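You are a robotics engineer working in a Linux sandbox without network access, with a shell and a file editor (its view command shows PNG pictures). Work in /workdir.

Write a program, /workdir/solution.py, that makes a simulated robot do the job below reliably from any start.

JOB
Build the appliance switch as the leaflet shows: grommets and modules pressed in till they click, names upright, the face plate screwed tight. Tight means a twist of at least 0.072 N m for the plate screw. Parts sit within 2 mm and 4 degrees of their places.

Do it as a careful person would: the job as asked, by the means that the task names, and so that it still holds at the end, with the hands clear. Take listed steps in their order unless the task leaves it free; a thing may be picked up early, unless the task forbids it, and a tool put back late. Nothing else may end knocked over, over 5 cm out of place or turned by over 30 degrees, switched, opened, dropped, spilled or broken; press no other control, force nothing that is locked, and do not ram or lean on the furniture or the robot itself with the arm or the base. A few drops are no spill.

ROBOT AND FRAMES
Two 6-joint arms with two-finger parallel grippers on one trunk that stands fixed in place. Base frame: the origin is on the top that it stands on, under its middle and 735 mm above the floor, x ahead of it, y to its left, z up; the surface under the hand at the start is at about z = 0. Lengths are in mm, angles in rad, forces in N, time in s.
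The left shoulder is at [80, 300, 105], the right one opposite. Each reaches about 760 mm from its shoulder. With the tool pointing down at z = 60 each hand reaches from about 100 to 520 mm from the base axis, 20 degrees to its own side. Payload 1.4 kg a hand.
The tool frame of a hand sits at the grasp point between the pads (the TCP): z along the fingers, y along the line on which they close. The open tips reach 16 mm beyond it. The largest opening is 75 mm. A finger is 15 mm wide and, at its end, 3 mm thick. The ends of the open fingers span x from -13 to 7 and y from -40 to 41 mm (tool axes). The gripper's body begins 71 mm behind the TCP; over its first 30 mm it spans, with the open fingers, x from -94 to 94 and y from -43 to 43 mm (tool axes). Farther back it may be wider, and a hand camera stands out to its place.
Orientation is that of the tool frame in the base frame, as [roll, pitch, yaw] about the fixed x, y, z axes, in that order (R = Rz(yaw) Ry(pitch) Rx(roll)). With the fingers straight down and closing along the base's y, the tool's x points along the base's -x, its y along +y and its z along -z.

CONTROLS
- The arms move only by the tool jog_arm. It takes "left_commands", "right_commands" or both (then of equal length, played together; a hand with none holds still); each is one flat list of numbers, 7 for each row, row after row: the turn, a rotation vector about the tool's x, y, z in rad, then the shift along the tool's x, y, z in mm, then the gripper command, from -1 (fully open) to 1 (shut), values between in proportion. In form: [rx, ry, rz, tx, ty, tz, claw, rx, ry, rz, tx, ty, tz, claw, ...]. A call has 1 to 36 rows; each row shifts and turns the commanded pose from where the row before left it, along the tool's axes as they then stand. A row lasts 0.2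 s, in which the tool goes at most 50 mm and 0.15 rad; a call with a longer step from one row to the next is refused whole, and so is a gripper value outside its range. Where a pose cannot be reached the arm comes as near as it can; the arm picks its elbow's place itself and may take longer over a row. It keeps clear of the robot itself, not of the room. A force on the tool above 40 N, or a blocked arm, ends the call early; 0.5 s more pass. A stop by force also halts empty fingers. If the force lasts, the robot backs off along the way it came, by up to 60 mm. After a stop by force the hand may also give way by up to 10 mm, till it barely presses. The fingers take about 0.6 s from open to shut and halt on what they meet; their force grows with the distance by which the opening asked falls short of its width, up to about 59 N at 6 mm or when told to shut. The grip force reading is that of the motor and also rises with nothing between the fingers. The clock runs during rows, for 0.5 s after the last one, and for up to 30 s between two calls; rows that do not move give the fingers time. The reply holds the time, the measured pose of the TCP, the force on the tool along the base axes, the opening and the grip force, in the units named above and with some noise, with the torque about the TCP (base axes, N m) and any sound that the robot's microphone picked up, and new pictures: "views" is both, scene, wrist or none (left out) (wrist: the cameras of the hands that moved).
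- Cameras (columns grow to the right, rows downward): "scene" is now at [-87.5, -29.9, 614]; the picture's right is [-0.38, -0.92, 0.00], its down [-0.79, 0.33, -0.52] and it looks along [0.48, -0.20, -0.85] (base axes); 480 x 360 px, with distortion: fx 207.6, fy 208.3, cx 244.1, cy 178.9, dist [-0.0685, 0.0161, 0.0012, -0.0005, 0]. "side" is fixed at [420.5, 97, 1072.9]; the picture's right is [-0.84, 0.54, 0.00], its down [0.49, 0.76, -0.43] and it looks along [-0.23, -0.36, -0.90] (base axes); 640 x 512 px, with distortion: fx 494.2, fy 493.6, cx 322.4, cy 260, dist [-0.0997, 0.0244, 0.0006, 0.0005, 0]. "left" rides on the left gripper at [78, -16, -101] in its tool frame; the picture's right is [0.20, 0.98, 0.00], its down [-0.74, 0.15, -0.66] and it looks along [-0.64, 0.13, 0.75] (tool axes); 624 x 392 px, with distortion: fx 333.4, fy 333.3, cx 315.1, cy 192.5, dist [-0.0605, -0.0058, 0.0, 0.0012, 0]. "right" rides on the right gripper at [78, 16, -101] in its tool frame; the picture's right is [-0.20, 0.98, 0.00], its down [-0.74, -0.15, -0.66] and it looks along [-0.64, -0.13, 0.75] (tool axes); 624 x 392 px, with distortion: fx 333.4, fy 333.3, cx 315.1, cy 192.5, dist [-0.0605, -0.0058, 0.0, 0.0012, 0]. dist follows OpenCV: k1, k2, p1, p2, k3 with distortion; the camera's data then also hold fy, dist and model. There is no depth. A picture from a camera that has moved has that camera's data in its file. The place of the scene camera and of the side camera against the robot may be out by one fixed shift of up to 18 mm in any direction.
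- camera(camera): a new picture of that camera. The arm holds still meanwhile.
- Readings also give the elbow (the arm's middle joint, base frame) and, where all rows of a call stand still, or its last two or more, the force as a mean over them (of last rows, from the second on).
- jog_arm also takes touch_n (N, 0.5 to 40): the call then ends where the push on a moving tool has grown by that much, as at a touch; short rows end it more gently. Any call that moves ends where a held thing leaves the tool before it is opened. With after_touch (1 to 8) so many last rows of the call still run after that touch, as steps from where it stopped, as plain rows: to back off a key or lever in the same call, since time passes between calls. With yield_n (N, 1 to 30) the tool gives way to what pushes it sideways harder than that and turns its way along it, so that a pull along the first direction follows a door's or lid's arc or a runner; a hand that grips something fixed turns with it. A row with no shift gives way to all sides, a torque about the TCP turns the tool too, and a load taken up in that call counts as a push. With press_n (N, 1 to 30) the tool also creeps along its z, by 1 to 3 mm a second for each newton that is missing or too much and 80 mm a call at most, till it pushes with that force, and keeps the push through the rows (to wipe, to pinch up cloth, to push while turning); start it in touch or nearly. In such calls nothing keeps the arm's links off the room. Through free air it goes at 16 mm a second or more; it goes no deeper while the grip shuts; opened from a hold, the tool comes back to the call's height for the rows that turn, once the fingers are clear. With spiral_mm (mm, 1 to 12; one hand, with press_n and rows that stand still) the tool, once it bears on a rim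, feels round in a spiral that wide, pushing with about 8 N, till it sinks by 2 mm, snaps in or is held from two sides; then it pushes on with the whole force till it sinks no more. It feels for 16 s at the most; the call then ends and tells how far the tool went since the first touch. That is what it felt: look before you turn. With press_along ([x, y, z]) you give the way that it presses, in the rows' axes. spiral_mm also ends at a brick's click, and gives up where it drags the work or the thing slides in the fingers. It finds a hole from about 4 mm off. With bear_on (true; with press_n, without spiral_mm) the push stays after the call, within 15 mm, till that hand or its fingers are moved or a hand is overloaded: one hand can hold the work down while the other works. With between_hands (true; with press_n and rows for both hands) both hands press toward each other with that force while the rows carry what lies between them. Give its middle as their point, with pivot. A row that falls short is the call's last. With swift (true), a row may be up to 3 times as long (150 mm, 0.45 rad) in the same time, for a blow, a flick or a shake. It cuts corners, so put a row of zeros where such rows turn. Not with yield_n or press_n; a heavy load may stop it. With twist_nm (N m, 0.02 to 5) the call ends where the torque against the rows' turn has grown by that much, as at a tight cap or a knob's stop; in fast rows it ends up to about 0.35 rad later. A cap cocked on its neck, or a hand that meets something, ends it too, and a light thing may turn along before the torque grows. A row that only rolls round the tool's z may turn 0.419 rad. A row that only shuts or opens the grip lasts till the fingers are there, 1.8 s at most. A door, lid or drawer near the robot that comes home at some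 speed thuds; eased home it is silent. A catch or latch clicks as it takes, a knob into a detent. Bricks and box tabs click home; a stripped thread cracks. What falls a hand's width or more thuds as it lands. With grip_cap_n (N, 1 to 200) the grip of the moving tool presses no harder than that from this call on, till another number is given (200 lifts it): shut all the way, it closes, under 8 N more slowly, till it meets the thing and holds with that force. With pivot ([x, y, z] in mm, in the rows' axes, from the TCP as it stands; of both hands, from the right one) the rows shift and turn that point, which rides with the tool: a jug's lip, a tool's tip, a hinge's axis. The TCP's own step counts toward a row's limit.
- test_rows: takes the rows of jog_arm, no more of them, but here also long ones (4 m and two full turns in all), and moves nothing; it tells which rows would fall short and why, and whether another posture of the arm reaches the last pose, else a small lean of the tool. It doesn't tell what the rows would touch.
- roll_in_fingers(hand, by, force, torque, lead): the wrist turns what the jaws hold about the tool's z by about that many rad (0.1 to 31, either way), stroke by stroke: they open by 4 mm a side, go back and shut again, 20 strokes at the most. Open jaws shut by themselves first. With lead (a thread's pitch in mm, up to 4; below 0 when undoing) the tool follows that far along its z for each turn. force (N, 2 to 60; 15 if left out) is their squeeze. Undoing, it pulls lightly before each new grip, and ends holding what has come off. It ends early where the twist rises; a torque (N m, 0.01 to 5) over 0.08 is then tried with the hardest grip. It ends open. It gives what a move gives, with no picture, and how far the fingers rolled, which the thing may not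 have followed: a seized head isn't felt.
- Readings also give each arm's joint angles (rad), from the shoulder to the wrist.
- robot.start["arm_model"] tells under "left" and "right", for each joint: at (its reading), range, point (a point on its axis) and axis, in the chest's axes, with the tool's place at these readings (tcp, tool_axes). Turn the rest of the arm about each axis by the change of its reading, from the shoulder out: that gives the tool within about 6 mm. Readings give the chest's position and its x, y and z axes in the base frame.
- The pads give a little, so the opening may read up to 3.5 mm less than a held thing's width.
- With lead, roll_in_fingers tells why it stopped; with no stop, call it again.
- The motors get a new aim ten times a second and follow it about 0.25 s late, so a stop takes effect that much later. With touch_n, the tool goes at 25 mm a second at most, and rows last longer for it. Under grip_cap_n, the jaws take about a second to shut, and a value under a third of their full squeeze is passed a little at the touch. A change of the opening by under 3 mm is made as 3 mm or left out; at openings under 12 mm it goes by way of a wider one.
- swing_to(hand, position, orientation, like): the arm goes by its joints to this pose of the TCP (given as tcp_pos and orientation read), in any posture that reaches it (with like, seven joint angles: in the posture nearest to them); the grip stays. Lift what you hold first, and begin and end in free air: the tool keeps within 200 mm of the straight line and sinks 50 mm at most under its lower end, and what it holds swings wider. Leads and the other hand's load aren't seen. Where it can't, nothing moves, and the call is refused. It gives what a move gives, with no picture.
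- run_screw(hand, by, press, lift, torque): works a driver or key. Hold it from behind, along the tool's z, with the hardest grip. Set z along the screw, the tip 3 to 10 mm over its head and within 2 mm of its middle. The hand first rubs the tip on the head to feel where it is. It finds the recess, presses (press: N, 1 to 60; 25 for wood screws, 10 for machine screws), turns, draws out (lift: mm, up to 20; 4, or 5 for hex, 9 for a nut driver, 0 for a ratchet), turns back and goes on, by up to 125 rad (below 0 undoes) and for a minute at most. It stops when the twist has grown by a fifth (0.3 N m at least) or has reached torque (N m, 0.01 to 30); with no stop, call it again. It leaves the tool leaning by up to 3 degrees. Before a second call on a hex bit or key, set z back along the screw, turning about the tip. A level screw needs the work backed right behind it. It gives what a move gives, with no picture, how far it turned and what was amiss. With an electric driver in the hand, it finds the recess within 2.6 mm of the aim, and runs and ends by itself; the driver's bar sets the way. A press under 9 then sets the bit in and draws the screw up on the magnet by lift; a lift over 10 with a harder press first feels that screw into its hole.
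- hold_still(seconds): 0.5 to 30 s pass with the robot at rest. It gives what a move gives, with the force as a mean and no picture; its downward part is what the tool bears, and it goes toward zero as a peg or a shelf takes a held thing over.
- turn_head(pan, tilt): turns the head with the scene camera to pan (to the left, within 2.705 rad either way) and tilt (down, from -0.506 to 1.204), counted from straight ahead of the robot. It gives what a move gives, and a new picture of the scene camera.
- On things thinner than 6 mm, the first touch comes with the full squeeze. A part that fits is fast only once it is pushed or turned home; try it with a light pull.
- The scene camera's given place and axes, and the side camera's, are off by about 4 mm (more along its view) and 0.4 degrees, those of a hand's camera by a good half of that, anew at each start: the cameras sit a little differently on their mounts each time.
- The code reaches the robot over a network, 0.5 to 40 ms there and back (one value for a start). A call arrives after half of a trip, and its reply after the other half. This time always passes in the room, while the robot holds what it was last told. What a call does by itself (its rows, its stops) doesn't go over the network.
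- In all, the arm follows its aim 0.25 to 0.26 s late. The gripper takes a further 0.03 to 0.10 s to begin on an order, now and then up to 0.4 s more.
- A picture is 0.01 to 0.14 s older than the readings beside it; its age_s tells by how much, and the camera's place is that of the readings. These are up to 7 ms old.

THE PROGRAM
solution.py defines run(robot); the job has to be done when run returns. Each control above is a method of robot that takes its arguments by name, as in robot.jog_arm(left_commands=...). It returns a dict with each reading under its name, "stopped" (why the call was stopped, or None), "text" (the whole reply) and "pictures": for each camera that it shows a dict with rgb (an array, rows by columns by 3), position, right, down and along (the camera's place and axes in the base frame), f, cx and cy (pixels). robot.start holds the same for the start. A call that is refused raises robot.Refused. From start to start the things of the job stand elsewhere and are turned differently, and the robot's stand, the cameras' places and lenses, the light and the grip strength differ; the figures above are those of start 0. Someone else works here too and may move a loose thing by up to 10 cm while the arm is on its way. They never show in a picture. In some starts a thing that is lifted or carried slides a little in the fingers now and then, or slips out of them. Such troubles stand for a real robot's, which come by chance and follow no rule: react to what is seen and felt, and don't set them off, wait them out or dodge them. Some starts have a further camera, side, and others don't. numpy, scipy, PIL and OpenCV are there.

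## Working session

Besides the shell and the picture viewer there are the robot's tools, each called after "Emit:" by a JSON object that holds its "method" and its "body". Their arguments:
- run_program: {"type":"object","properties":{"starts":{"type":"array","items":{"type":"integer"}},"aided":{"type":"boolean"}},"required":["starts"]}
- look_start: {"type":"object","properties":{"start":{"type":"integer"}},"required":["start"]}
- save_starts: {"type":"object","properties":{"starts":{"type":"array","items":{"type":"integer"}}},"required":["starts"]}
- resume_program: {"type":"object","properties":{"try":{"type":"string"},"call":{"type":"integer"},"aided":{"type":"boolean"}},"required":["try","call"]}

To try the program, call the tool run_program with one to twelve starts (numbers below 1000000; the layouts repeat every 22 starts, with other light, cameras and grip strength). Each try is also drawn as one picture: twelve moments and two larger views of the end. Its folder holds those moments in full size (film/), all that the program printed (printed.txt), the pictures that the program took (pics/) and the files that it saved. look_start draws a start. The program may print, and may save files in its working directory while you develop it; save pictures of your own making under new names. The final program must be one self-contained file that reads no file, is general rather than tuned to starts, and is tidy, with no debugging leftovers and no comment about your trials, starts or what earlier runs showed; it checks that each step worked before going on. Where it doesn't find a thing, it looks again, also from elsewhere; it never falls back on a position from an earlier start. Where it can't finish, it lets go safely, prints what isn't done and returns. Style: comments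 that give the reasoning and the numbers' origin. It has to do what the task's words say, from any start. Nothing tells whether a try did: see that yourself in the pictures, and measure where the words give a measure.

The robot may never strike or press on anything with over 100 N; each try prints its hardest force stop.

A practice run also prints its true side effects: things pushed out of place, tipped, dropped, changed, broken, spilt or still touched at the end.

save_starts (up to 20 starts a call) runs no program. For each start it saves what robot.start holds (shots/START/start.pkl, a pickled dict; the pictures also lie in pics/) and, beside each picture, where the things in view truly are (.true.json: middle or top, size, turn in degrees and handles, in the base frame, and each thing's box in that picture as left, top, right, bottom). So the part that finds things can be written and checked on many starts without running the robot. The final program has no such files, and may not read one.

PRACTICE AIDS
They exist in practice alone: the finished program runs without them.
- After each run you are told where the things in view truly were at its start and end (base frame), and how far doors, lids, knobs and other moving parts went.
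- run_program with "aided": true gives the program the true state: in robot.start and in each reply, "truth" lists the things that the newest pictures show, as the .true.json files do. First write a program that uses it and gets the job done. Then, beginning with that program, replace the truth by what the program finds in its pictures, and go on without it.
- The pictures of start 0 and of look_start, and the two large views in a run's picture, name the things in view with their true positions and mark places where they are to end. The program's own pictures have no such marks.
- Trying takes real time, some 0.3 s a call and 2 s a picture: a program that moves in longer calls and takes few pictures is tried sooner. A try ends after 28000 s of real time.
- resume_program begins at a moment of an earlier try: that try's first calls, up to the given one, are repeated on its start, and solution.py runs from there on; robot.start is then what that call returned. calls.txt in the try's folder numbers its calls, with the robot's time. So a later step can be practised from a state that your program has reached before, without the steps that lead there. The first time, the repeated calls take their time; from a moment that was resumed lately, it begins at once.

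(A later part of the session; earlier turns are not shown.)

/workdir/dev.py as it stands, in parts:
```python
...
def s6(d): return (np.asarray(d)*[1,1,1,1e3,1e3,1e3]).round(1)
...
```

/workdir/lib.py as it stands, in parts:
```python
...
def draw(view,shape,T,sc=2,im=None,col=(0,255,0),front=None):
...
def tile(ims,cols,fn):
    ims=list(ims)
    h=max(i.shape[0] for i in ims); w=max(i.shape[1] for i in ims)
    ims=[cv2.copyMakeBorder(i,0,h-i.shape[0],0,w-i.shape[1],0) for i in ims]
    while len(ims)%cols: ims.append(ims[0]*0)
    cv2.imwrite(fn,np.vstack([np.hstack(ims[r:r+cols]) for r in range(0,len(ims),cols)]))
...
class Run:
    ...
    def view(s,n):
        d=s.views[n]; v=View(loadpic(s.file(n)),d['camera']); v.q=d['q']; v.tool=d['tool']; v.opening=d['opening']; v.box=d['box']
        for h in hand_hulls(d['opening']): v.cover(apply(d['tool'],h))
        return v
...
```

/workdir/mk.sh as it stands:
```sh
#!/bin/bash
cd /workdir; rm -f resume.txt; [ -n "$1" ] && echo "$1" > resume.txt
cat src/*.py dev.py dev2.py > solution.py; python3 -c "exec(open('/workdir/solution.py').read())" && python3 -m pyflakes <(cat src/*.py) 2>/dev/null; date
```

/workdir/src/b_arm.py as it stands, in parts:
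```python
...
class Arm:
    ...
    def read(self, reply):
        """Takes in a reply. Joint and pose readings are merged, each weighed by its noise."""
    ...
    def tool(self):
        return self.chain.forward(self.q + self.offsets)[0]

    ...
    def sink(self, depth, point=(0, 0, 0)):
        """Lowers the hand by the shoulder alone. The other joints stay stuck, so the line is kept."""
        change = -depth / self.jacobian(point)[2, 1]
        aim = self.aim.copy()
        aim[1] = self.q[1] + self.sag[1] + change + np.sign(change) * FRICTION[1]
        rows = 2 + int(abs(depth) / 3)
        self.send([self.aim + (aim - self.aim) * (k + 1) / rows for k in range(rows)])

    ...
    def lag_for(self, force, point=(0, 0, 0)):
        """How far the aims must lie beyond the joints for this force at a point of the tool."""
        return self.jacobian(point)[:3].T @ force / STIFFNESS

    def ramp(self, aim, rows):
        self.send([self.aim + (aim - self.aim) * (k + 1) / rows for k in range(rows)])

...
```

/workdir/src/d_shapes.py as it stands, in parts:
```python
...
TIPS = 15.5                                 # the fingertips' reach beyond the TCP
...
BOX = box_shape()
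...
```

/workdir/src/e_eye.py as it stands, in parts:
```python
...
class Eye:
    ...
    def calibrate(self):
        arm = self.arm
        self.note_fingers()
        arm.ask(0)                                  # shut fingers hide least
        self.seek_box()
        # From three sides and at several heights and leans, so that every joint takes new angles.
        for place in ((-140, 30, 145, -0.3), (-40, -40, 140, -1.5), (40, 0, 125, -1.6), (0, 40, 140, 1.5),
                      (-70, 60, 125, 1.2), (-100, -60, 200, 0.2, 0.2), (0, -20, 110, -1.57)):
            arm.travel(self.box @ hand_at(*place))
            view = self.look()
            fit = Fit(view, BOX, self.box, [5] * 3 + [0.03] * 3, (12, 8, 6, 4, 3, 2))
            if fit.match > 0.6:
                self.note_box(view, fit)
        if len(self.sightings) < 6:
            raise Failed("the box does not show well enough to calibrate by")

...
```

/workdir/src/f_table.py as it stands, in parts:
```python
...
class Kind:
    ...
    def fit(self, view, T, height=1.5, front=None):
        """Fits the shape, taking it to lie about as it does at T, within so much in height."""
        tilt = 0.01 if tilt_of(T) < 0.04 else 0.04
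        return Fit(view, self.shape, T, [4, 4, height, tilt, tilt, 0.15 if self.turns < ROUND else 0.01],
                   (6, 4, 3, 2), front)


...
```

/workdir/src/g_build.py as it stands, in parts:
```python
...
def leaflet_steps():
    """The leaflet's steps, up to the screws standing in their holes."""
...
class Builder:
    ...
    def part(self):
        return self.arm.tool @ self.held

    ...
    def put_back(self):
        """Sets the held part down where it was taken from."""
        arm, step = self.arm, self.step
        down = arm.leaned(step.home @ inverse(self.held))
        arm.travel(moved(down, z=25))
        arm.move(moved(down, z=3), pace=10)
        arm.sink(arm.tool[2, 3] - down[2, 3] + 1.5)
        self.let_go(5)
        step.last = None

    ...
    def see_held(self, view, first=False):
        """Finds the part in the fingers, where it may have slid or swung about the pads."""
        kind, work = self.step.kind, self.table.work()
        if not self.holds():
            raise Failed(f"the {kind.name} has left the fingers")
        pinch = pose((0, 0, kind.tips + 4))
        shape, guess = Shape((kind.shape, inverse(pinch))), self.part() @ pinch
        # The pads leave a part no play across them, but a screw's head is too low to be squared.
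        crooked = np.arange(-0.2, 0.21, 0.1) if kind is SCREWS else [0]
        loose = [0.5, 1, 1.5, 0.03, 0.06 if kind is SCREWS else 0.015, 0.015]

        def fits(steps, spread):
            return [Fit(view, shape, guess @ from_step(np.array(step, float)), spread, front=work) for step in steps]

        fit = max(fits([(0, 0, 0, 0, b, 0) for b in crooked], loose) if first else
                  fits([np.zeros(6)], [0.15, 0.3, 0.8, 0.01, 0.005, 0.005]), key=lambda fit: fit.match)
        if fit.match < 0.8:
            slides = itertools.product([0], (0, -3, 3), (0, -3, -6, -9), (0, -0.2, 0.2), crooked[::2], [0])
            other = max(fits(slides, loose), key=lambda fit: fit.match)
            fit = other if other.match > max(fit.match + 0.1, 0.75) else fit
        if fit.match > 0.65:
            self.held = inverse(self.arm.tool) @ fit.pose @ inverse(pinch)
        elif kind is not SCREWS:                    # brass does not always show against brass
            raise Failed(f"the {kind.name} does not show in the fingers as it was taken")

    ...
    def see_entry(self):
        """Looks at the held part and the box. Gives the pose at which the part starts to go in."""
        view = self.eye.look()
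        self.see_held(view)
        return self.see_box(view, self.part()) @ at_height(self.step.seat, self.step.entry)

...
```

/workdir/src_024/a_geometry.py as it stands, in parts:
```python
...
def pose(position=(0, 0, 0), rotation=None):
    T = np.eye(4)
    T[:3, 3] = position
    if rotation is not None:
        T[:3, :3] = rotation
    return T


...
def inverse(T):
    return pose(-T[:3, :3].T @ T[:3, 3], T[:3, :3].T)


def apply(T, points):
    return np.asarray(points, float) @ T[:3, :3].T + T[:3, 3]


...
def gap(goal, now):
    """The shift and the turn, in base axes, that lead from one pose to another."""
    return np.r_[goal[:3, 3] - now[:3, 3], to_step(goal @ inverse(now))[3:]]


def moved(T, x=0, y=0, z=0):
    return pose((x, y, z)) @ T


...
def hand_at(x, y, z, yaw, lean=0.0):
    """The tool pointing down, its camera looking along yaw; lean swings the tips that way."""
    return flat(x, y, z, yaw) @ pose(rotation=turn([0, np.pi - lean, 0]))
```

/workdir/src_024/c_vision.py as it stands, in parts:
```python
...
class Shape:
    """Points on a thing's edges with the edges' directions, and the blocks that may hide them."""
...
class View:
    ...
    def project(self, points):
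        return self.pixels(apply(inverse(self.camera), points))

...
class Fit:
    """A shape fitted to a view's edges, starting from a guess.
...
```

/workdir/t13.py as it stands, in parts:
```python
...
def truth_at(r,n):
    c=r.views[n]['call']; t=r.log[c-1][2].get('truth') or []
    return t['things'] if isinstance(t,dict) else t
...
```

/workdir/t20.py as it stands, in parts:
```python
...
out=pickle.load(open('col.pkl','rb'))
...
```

```bash
cd /workdir; cat > t22.py <<'E'
from t13 import *
r=Run('runs/027_start13'); steps=leaflet_steps(); ims=[]
for n,k,nm in((8,0,'grommet'),(14,0,'grommet'),(21,1,'grommet'),(25,1,'grommet'),(50,4,'boiling'),(51,4,'boiling'),(57,4,'boiling'),(46,4,'boiling')):
    v=r.view(n); st=steps[k]; built=Shape((BOX,np.eye(4)),*[(s.kind.shape,s.seat) for s in steps[:k]])
    t=min((x for x in truth_at(r,n) if nm in x['name']),key=lambda x:np.linalg.norm(v.tool[:2,3]-x['centre'][:2]))
    G=v.tool@inverse(hand_at(0,0,st.kind.tips,-np.pi/2)@pose((0,0,-TIPS)))
    f=max((Fit(v,st.kind.shape,moved(G,z=z),[2,2,2,.02,.02,.02],(8,6,4,3,2),Shape((built,v.box))) for z in(-1,0,1)),key=lambda f:f.match)
    b=Fit(v,built,v.box,[1.5]*3+[.006]*3,front=Shape((st.kind.shape,f.pose)))
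    print(n,t['centre'],t['foot_top_z'],t['tilt'],f'{f.match:.2f}',(inverse(b.pose)@f.pose)[:3,3].round(1),(inverse(v.tool)@f.pose)[:3,3].round(1),s6(gap(b.pose,v.box)),'sd',np.sqrt(np.diag(np.linalg.inv(f.known+np.diag([0,0,0,1e4,1e4,1e4]))))[:3])
    im=draw(v,st.kind.shape,f.pose,4,front=Shape((built,v.box))); im=draw(v,built,b.pose,4,im,(0,0,255),Shape((st.kind.shape,f.pose))); c=v.project(apply(f.pose,(0,0,8)))*4
    ims.append(cv2.getRectSubPix(im,(480,440),(round(c[0]),round(c[1]))))
tile(ims,4,'v/a.png')
E
python3 t22.py
```

```text
8 [367.0, -266.0, 29.0] [21.0, 37.0] 0 0.93 [11.8 26.9 19.4] [-0.2  0.  24.5] [-0.5  1.  -0.   3.1  1.   1.1] sd [0.15 0.54 0.53]
14 [367.0, -267.0, 27.0] [19.0, 35.0] 1 0.87 [11.3 26.  17.1] [-0.4 -0.1 24.7] [-0.5  0.3 -0.1  2.6  0.7 -0.8] sd [0.15 0.54 0.54]
21 [367.0, -323.0, 29.0] [21.0, 37.0] 0 0.94 [ 11.7 -28.5  20.8] [-0.5  0.2 24.4] [-0.5 -1.  -0.2  2.5 -2.2 -3.7] sd [0.15 0.37 0.43]
25 [367.0, -323.0, 26.0] [18.0, 34.0] 1 0.84 [ 11.5 -28.6  18.7] [ 0.1  0.3 23.8] [-0.5 -0.8  0.2  1.4 -5.8 -2.9] sd [0.18 0.48 0.55]
50 [388.0, -336.0, 81.0] [63.0, 99.0] 1 0.84 [ 33.4 -41.   64.2] [-0.4  0.1 36.3] [ 0.1 -0.9  0.6  3.8 -6.8 -0.6] sd [0.13 0.19 0.31]
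51 [388.0, -336.0, 71.0] [54.0, 89.0] 0 0.86 [ 32.6 -40.4  54.7] [ 0.2  0.4 35.8] [-0.2 -1.2  0.5  2.2  0.4 -0.6] sd [0.14 0.2  0.32]
57 [387.0, -336.0, 71.0] [53.0, 88.0] 1 0.86 [ 31.7 -41.   53.4] [-0.1  0.  36.2] [-0.2 -1.4  0.3  1.8 -1.8 -0.9] sd [0.14 0.19 0.31]
46 [184.0, -373.0, 48.0] [31.0, 66.0] 1 0.80 [-170.3  -80.1   30.4] [-0.5  0.  36.3] [-2.6 -0.7  0.3 -7.2 10.1 -2.8] sd [0.12 0.18 0.29]
```

View /workdir/v/a.png

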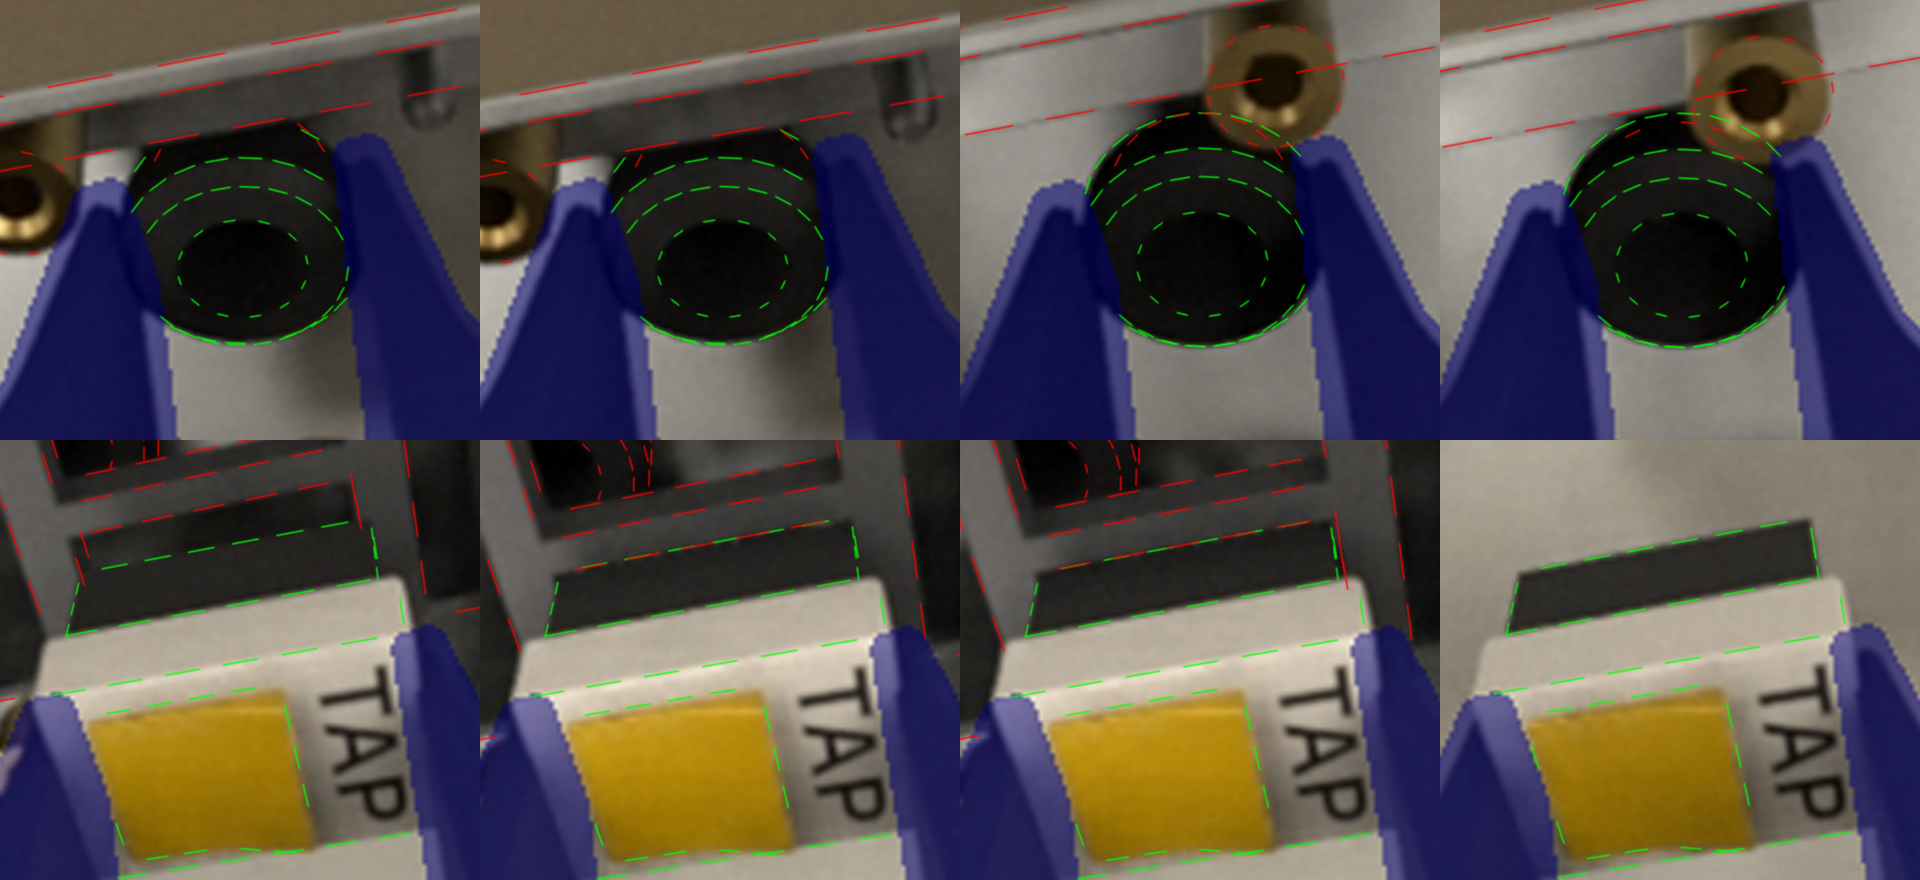

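```bash
cd /workdir; cat > t23.py <<'E'
import pickle,re,glob,numpy as np
for d in sorted(glob.glob('runs/024_start*'))+['runs/027_start13']:
    L=pickle.load(open(d+'/log.pkl','rb'))['log']
    prev=None
    for l in open(d+'/notes.txt'):
        m=re.match(r'\[(\d+) .*(line_up)',l)
        if m: prev=int(m[1])
        m=re.match(r'\[(\d+) .*(rim)',l)
        if m:
            c=int(m[1]); out=[]
            for n,k,r in L[prev-1:c]:
                t=r.get('truth') or []; t=t['things'] if isinstance(t,dict) else t
                p=r.get('right_tcp_pos')
                t=[x for x in t if 'box' not in x['name'] and 'yoke' not in x['name'] and p and abs(x['centre'][0]-p[0])<15 and abs(x['centre'][1]-p[1])<15]
                if t: x=max(t,key=lambda x:x['centre'][2]); out.append((x['name'][-7:],x['centre'],x['foot_top_z'][0],x['tilt'],r['right_ft_force'][2]))
            print(d[5:],c,out)
E
python3 t23.py; python3 - <<'E'
import pickle
L=pickle.load(open('/workdir/runs/027_start13/log.pkl','rb'))['log']
t=L[199][2].get('truth') or L[198][2].get('truth'); t=t['things'] if isinstance(t,dict) else t
for x in t:
    if 'boil' in x['name'] or 'box' in x['name'] or 'yoke' in x['name'] or 'grom' in x['name']: print(x)
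for i in (26,27,28,29,57,58,59,84,85,86,87,98,99,197,198,199,200,218,219): print(i,L[i][0],L[i][2].get('right_tcp_pos'),L[i][2].get('right_ft_force'))
E
```

```text
024_start12 151 []
024_start13 60 [('grommet', [367.0, -266.0, 30.0], 22.0, 0, 1.6), ('grommet', [367.0, -266.0, 30.0], 22.0, 0, 1.6), ('grommet', [363.0, -262.0, 30.0], 22.0, 1, 3.4)]
024_start13 74 [('grommet', [367.0, -265.0, 30.0], 22.0, 0, 1.6), ('grommet', [367.0, -265.0, 30.0], 22.0, 0, 2.2), ('grommet', [365.0, -262.0, 30.0], 22.0, 1, 1.3)]
024_start13 92 [('grommet', [367.0, -266.0, 30.0], 22.0, 0, 2.5), ('grommet', [367.0, -266.0, 30.0], 22.0, 0, 1.6), ('grommet', [356.0, -263.0, 30.0], 22.0, 3, 3.5)]
024_start13 459 [(' module', [323.0, -281.0, 71.0], 53.0, 3, -1.9), (' module', [323.0, -281.0, 71.0], 52.0, 3, 0.7), (' module', [323.0, -281.0, 71.0], 52.0, 3, 2.1), (' module', [323.0, -281.0, 71.0], 52.0, 3, 1.2)]
024_start13 642 [('e screw', [353.0, -356.0, 83.0], 73.0, 2, -0.4), ('e screw', [353.0, -356.0, 78.0], 68.0, 1, 1.7), ('e screw', [353.0, -356.0, 78.0], 68.0, 1, 1.0), ('e screw', [356.0, -361.0, 78.0], 68.0, 2, 1.9)]
024_start17 103 [('grommet', [370.0, -266.0, 39.0], 31.0, 1, 8.7), ('grommet', [370.0, -266.0, 39.0], 31.0, 1, 6.8), ('grommet', [371.0, -266.0, 39.0], 31.0, 1, 4.0)]
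024_start17 115 [('grommet', [370.0, -267.0, 39.0], 31.0, 1, 8.0), ('grommet', [370.0, -267.0, 39.0], 31.0, 1, 7.5), ('grommet', [370.0, -266.0, 39.0], 31.0, 1, 4.6)]
024_start17 146 [('grommet', [369.0, -267.0, 39.0], 31.0, 2, 2.2), ('grommet', [369.0, -267.0, 39.0], 31.0, 1, 10.3), ('grommet', [369.0, -267.0, 39.0], 31.0, 1, 7.4), ('grommet', [369.0, -267.0, 39.0], 31.0, 1, 5.4)]
024_start17 170 [('grommet', [369.0, -267.0, 39.0], 31.0, 2, 2.7), ('grommet', [369.0, -267.0, 39.0], 31.0, 1, 11.6), ('grommet', [369.0, -267.0, 39.0], 31.0, 1, 8.0), ('grommet', [369.0, -267.0, 39.0], 31.0, 1, 2.9)]
024_start17 197 [('grommet', [370.0, -267.0, 40.0], 31.0, 3, 1.7), ('grommet', [370.0, -267.0, 39.0], 31.0, 2, 10.3), ('grommet', [370.0, -267.0, 39.0], 31.0, 2, 8.1), ('grommet', [370.0, -267.0, 39.0], 31.0, 2, 4.5)]
024_start17 208 [('grommet', [370.0, -267.0, 39.0], 31.0, 1, 10.5), ('grommet', [370.0, -267.0, 39.0], 31.0, 1, 8.2), ('grommet', [370.0, -267.0, 39.0], 31.0, 1, 4.3)]
024_start17 217 [('grommet', [369.0, -267.0, 39.0], 31.0, 1, 10.5), ('grommet', [369.0, -267.0, 39.0], 31.0, 1, 8.0), ('grommet', [369.0, -267.0, 39.0], 31.0, 1, 3.2)]
024_start18 58 [('grommet', [367.0, -265.0, 30.0], 22.0, 1, 0.3), ('grommet', [367.0, -265.0, 30.0], 22.0, 1, 2.5), ('grommet', [361.0, -260.0, 30.0], 22.0, 2, 1.1)]
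027_start13 30 [('grommet', [367.0, -266.0, 29.0], 21.0, 0, 0.3), ('grommet', [367.0, -266.0, 29.0], 21.0, 0, 0.2)]
027_start13 88 [('grommet', [367.0, -323.0, 29.0], 21.0, 0, 2.6), ('grommet', [367.0, -323.0, 29.0], 21.0, 0, 0.9)]
027_start13 201 [(' module', [388.0, -336.0, 71.0], 54.0, 0, -0.3), (' module', [388.0, -336.0, 71.0], 54.0, 0, -0.1)]
{'name': 'grid yoke', 'centre': [323.0, -295.0, 52.0], 'size': [131.0, 48.0, 8.0], 'yaw': -90.0, 'tilt': 0, 'foot_top_z': [48.0, 56.0]}
{'name': 'grid yoke', 'centre': [387.0, -295.0, 52.0], 'size': [131.0, 48.0, 8.0], 'yaw': -90.0, 'tilt': 0, 'foot_top_z': [48.0, 56.0]}
{'name': 'cable grommet', 'centre': [367.0, -267.0, 23.0], 'size': [26.0, 26.0, 16.0], 'yaw': 175.0, 'tilt': 0, 'foot_top_z': [15.0, 31.0]}
{'name': 'cable grommet', 'centre': [367.0, -323.0, 23.0], 'size': [26.0, 26.0, 16.0], 'yaw': -2.0, 'tilt': 0, 'foot_top_z': [15.0, 31.0]}
{'name': 'boiling tap switch module', 'centre': [388.0, -336.0, 71.0], 'size': [24.0, 38.0, 35.0], 'yaw': -90.0, 'tilt': 0, 'foot_top_z': [54.0, 89.0]}
{'name': 'switch back box', 'centre': [355.0, -295.0, 31.0], 'size': [200.0, 200.0, 58.0], 'yaw': -90.0, 'tilt': 0, 'foot_top_z': [2.0, 60.0]}
26 jog_arm [363.3, -260.9, 44.7] [-3.4, -1.1, 0.3]
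27 camera None None
28 jog_arm [363.4, -261.2, 44.6] [-3.8, -0.3, 0.2]
29 camera None None
57 jog_arm [363.2, -262.5, 42.6] [-1.7, 0.4, 0.2]
58 camera None None
59 jog_arm [364.0, -261.9, 40.5] [3.1, -0.3, 1.6]
84 jog_arm [370.6, -321.0, 46.2] [-2.7, 0.2, 2.6]
85 camera None None
86 jog_arm [370.8, -321.6, 46.2] [-2.5, 0.4, 0.9]
87 camera None None
98 jog_arm [370.8, -320.2, 43.8] [-2.5, -0.6, 0.3]
99 camera None None
197 jog_arm [384.0, -334.0, 91.7] [0.7, -0.4, -0.3]
198 camera None None
199 jog_arm [384.0, -333.6, 91.6] [-3.5, 1.2, -0.1]
200 camera None None
218 jog_arm [383.8, -334.7, 90.8] [2.6, -1.8, 2.6]
219 camera None None
```

```bash
cd /workdir; cat runs/024_start*/notes.txt | awk '/see_held/ && !/!!/{m=$5>$6?$5:$6; m=m>$7?m:$7; w=int($NF/10); print w,m}' | sort -k1,1n -k2,2n | awk '{a[$1]=a[$1]" "$2; n[$1]++} END{for(k in a) print k,n[k],substr(a[k],1,90)}'; python3 - <<'E'
def sub(fn,a,b):
    s=open(fn).read(); assert s.count(a)==1,(fn,a); open(fn,'w').write(s.replace(a,b))
f='/workdir/src/g_build.py'
sub(f,'''        arm, step = self.arm, self.step
        for depth in (self.part()[2, 3] - entry[2, 3] + 4.5, 2.5):
            arm.sink(depth, self.held[:3, 3])
            entry = self.see_entry()
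''','''        arm, step, foot = self.arm, self.step, self.held[:3, 3]
        arm.sink(self.part()[2, 3] - entry[2, 3] + 4.5, foot)
        for rubs in (False, True):
            if rubs:                                # on the hole's wall, perhaps: a light push
                arm.ramp(arm.q + arm.sag + arm.lag_for([0, 0, -7], foot), 4)
            entry = self.see_entry()
''')
sub(f,"        if fit.match < 0.8:\n","        if fit.match < 0.75:\n")
sub(f,"        if fit.match > 0.65:\n","        if fit.match > 0.6:\n")
E
./mk.sh "024_start13|left screw|right screw"
```

```text
2 96  0.74 0.75 0.75 0.75 0.76 0.77 0.77 0.78 0.78 0.79 0.79 0.79 0.80 0.80 0.81 0.81 0.82 0.82
3 71  0.70 0.73 0.75 0.76 0.77 0.77 0.80 0.80 0.80 0.80 0.80 0.80 0.81 0.81 0.81 0.82 0.82 0.82
4 63  0.89 0.89 0.91 0.91 0.92 0.93 0.93 0.93 0.93 0.93 0.94 0.94 0.94 0.95 0.95 0.95 0.95 0.95
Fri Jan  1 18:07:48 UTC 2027
```

```bash
cd /workdir; ./mk.sh
```

```text
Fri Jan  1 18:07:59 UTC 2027
```

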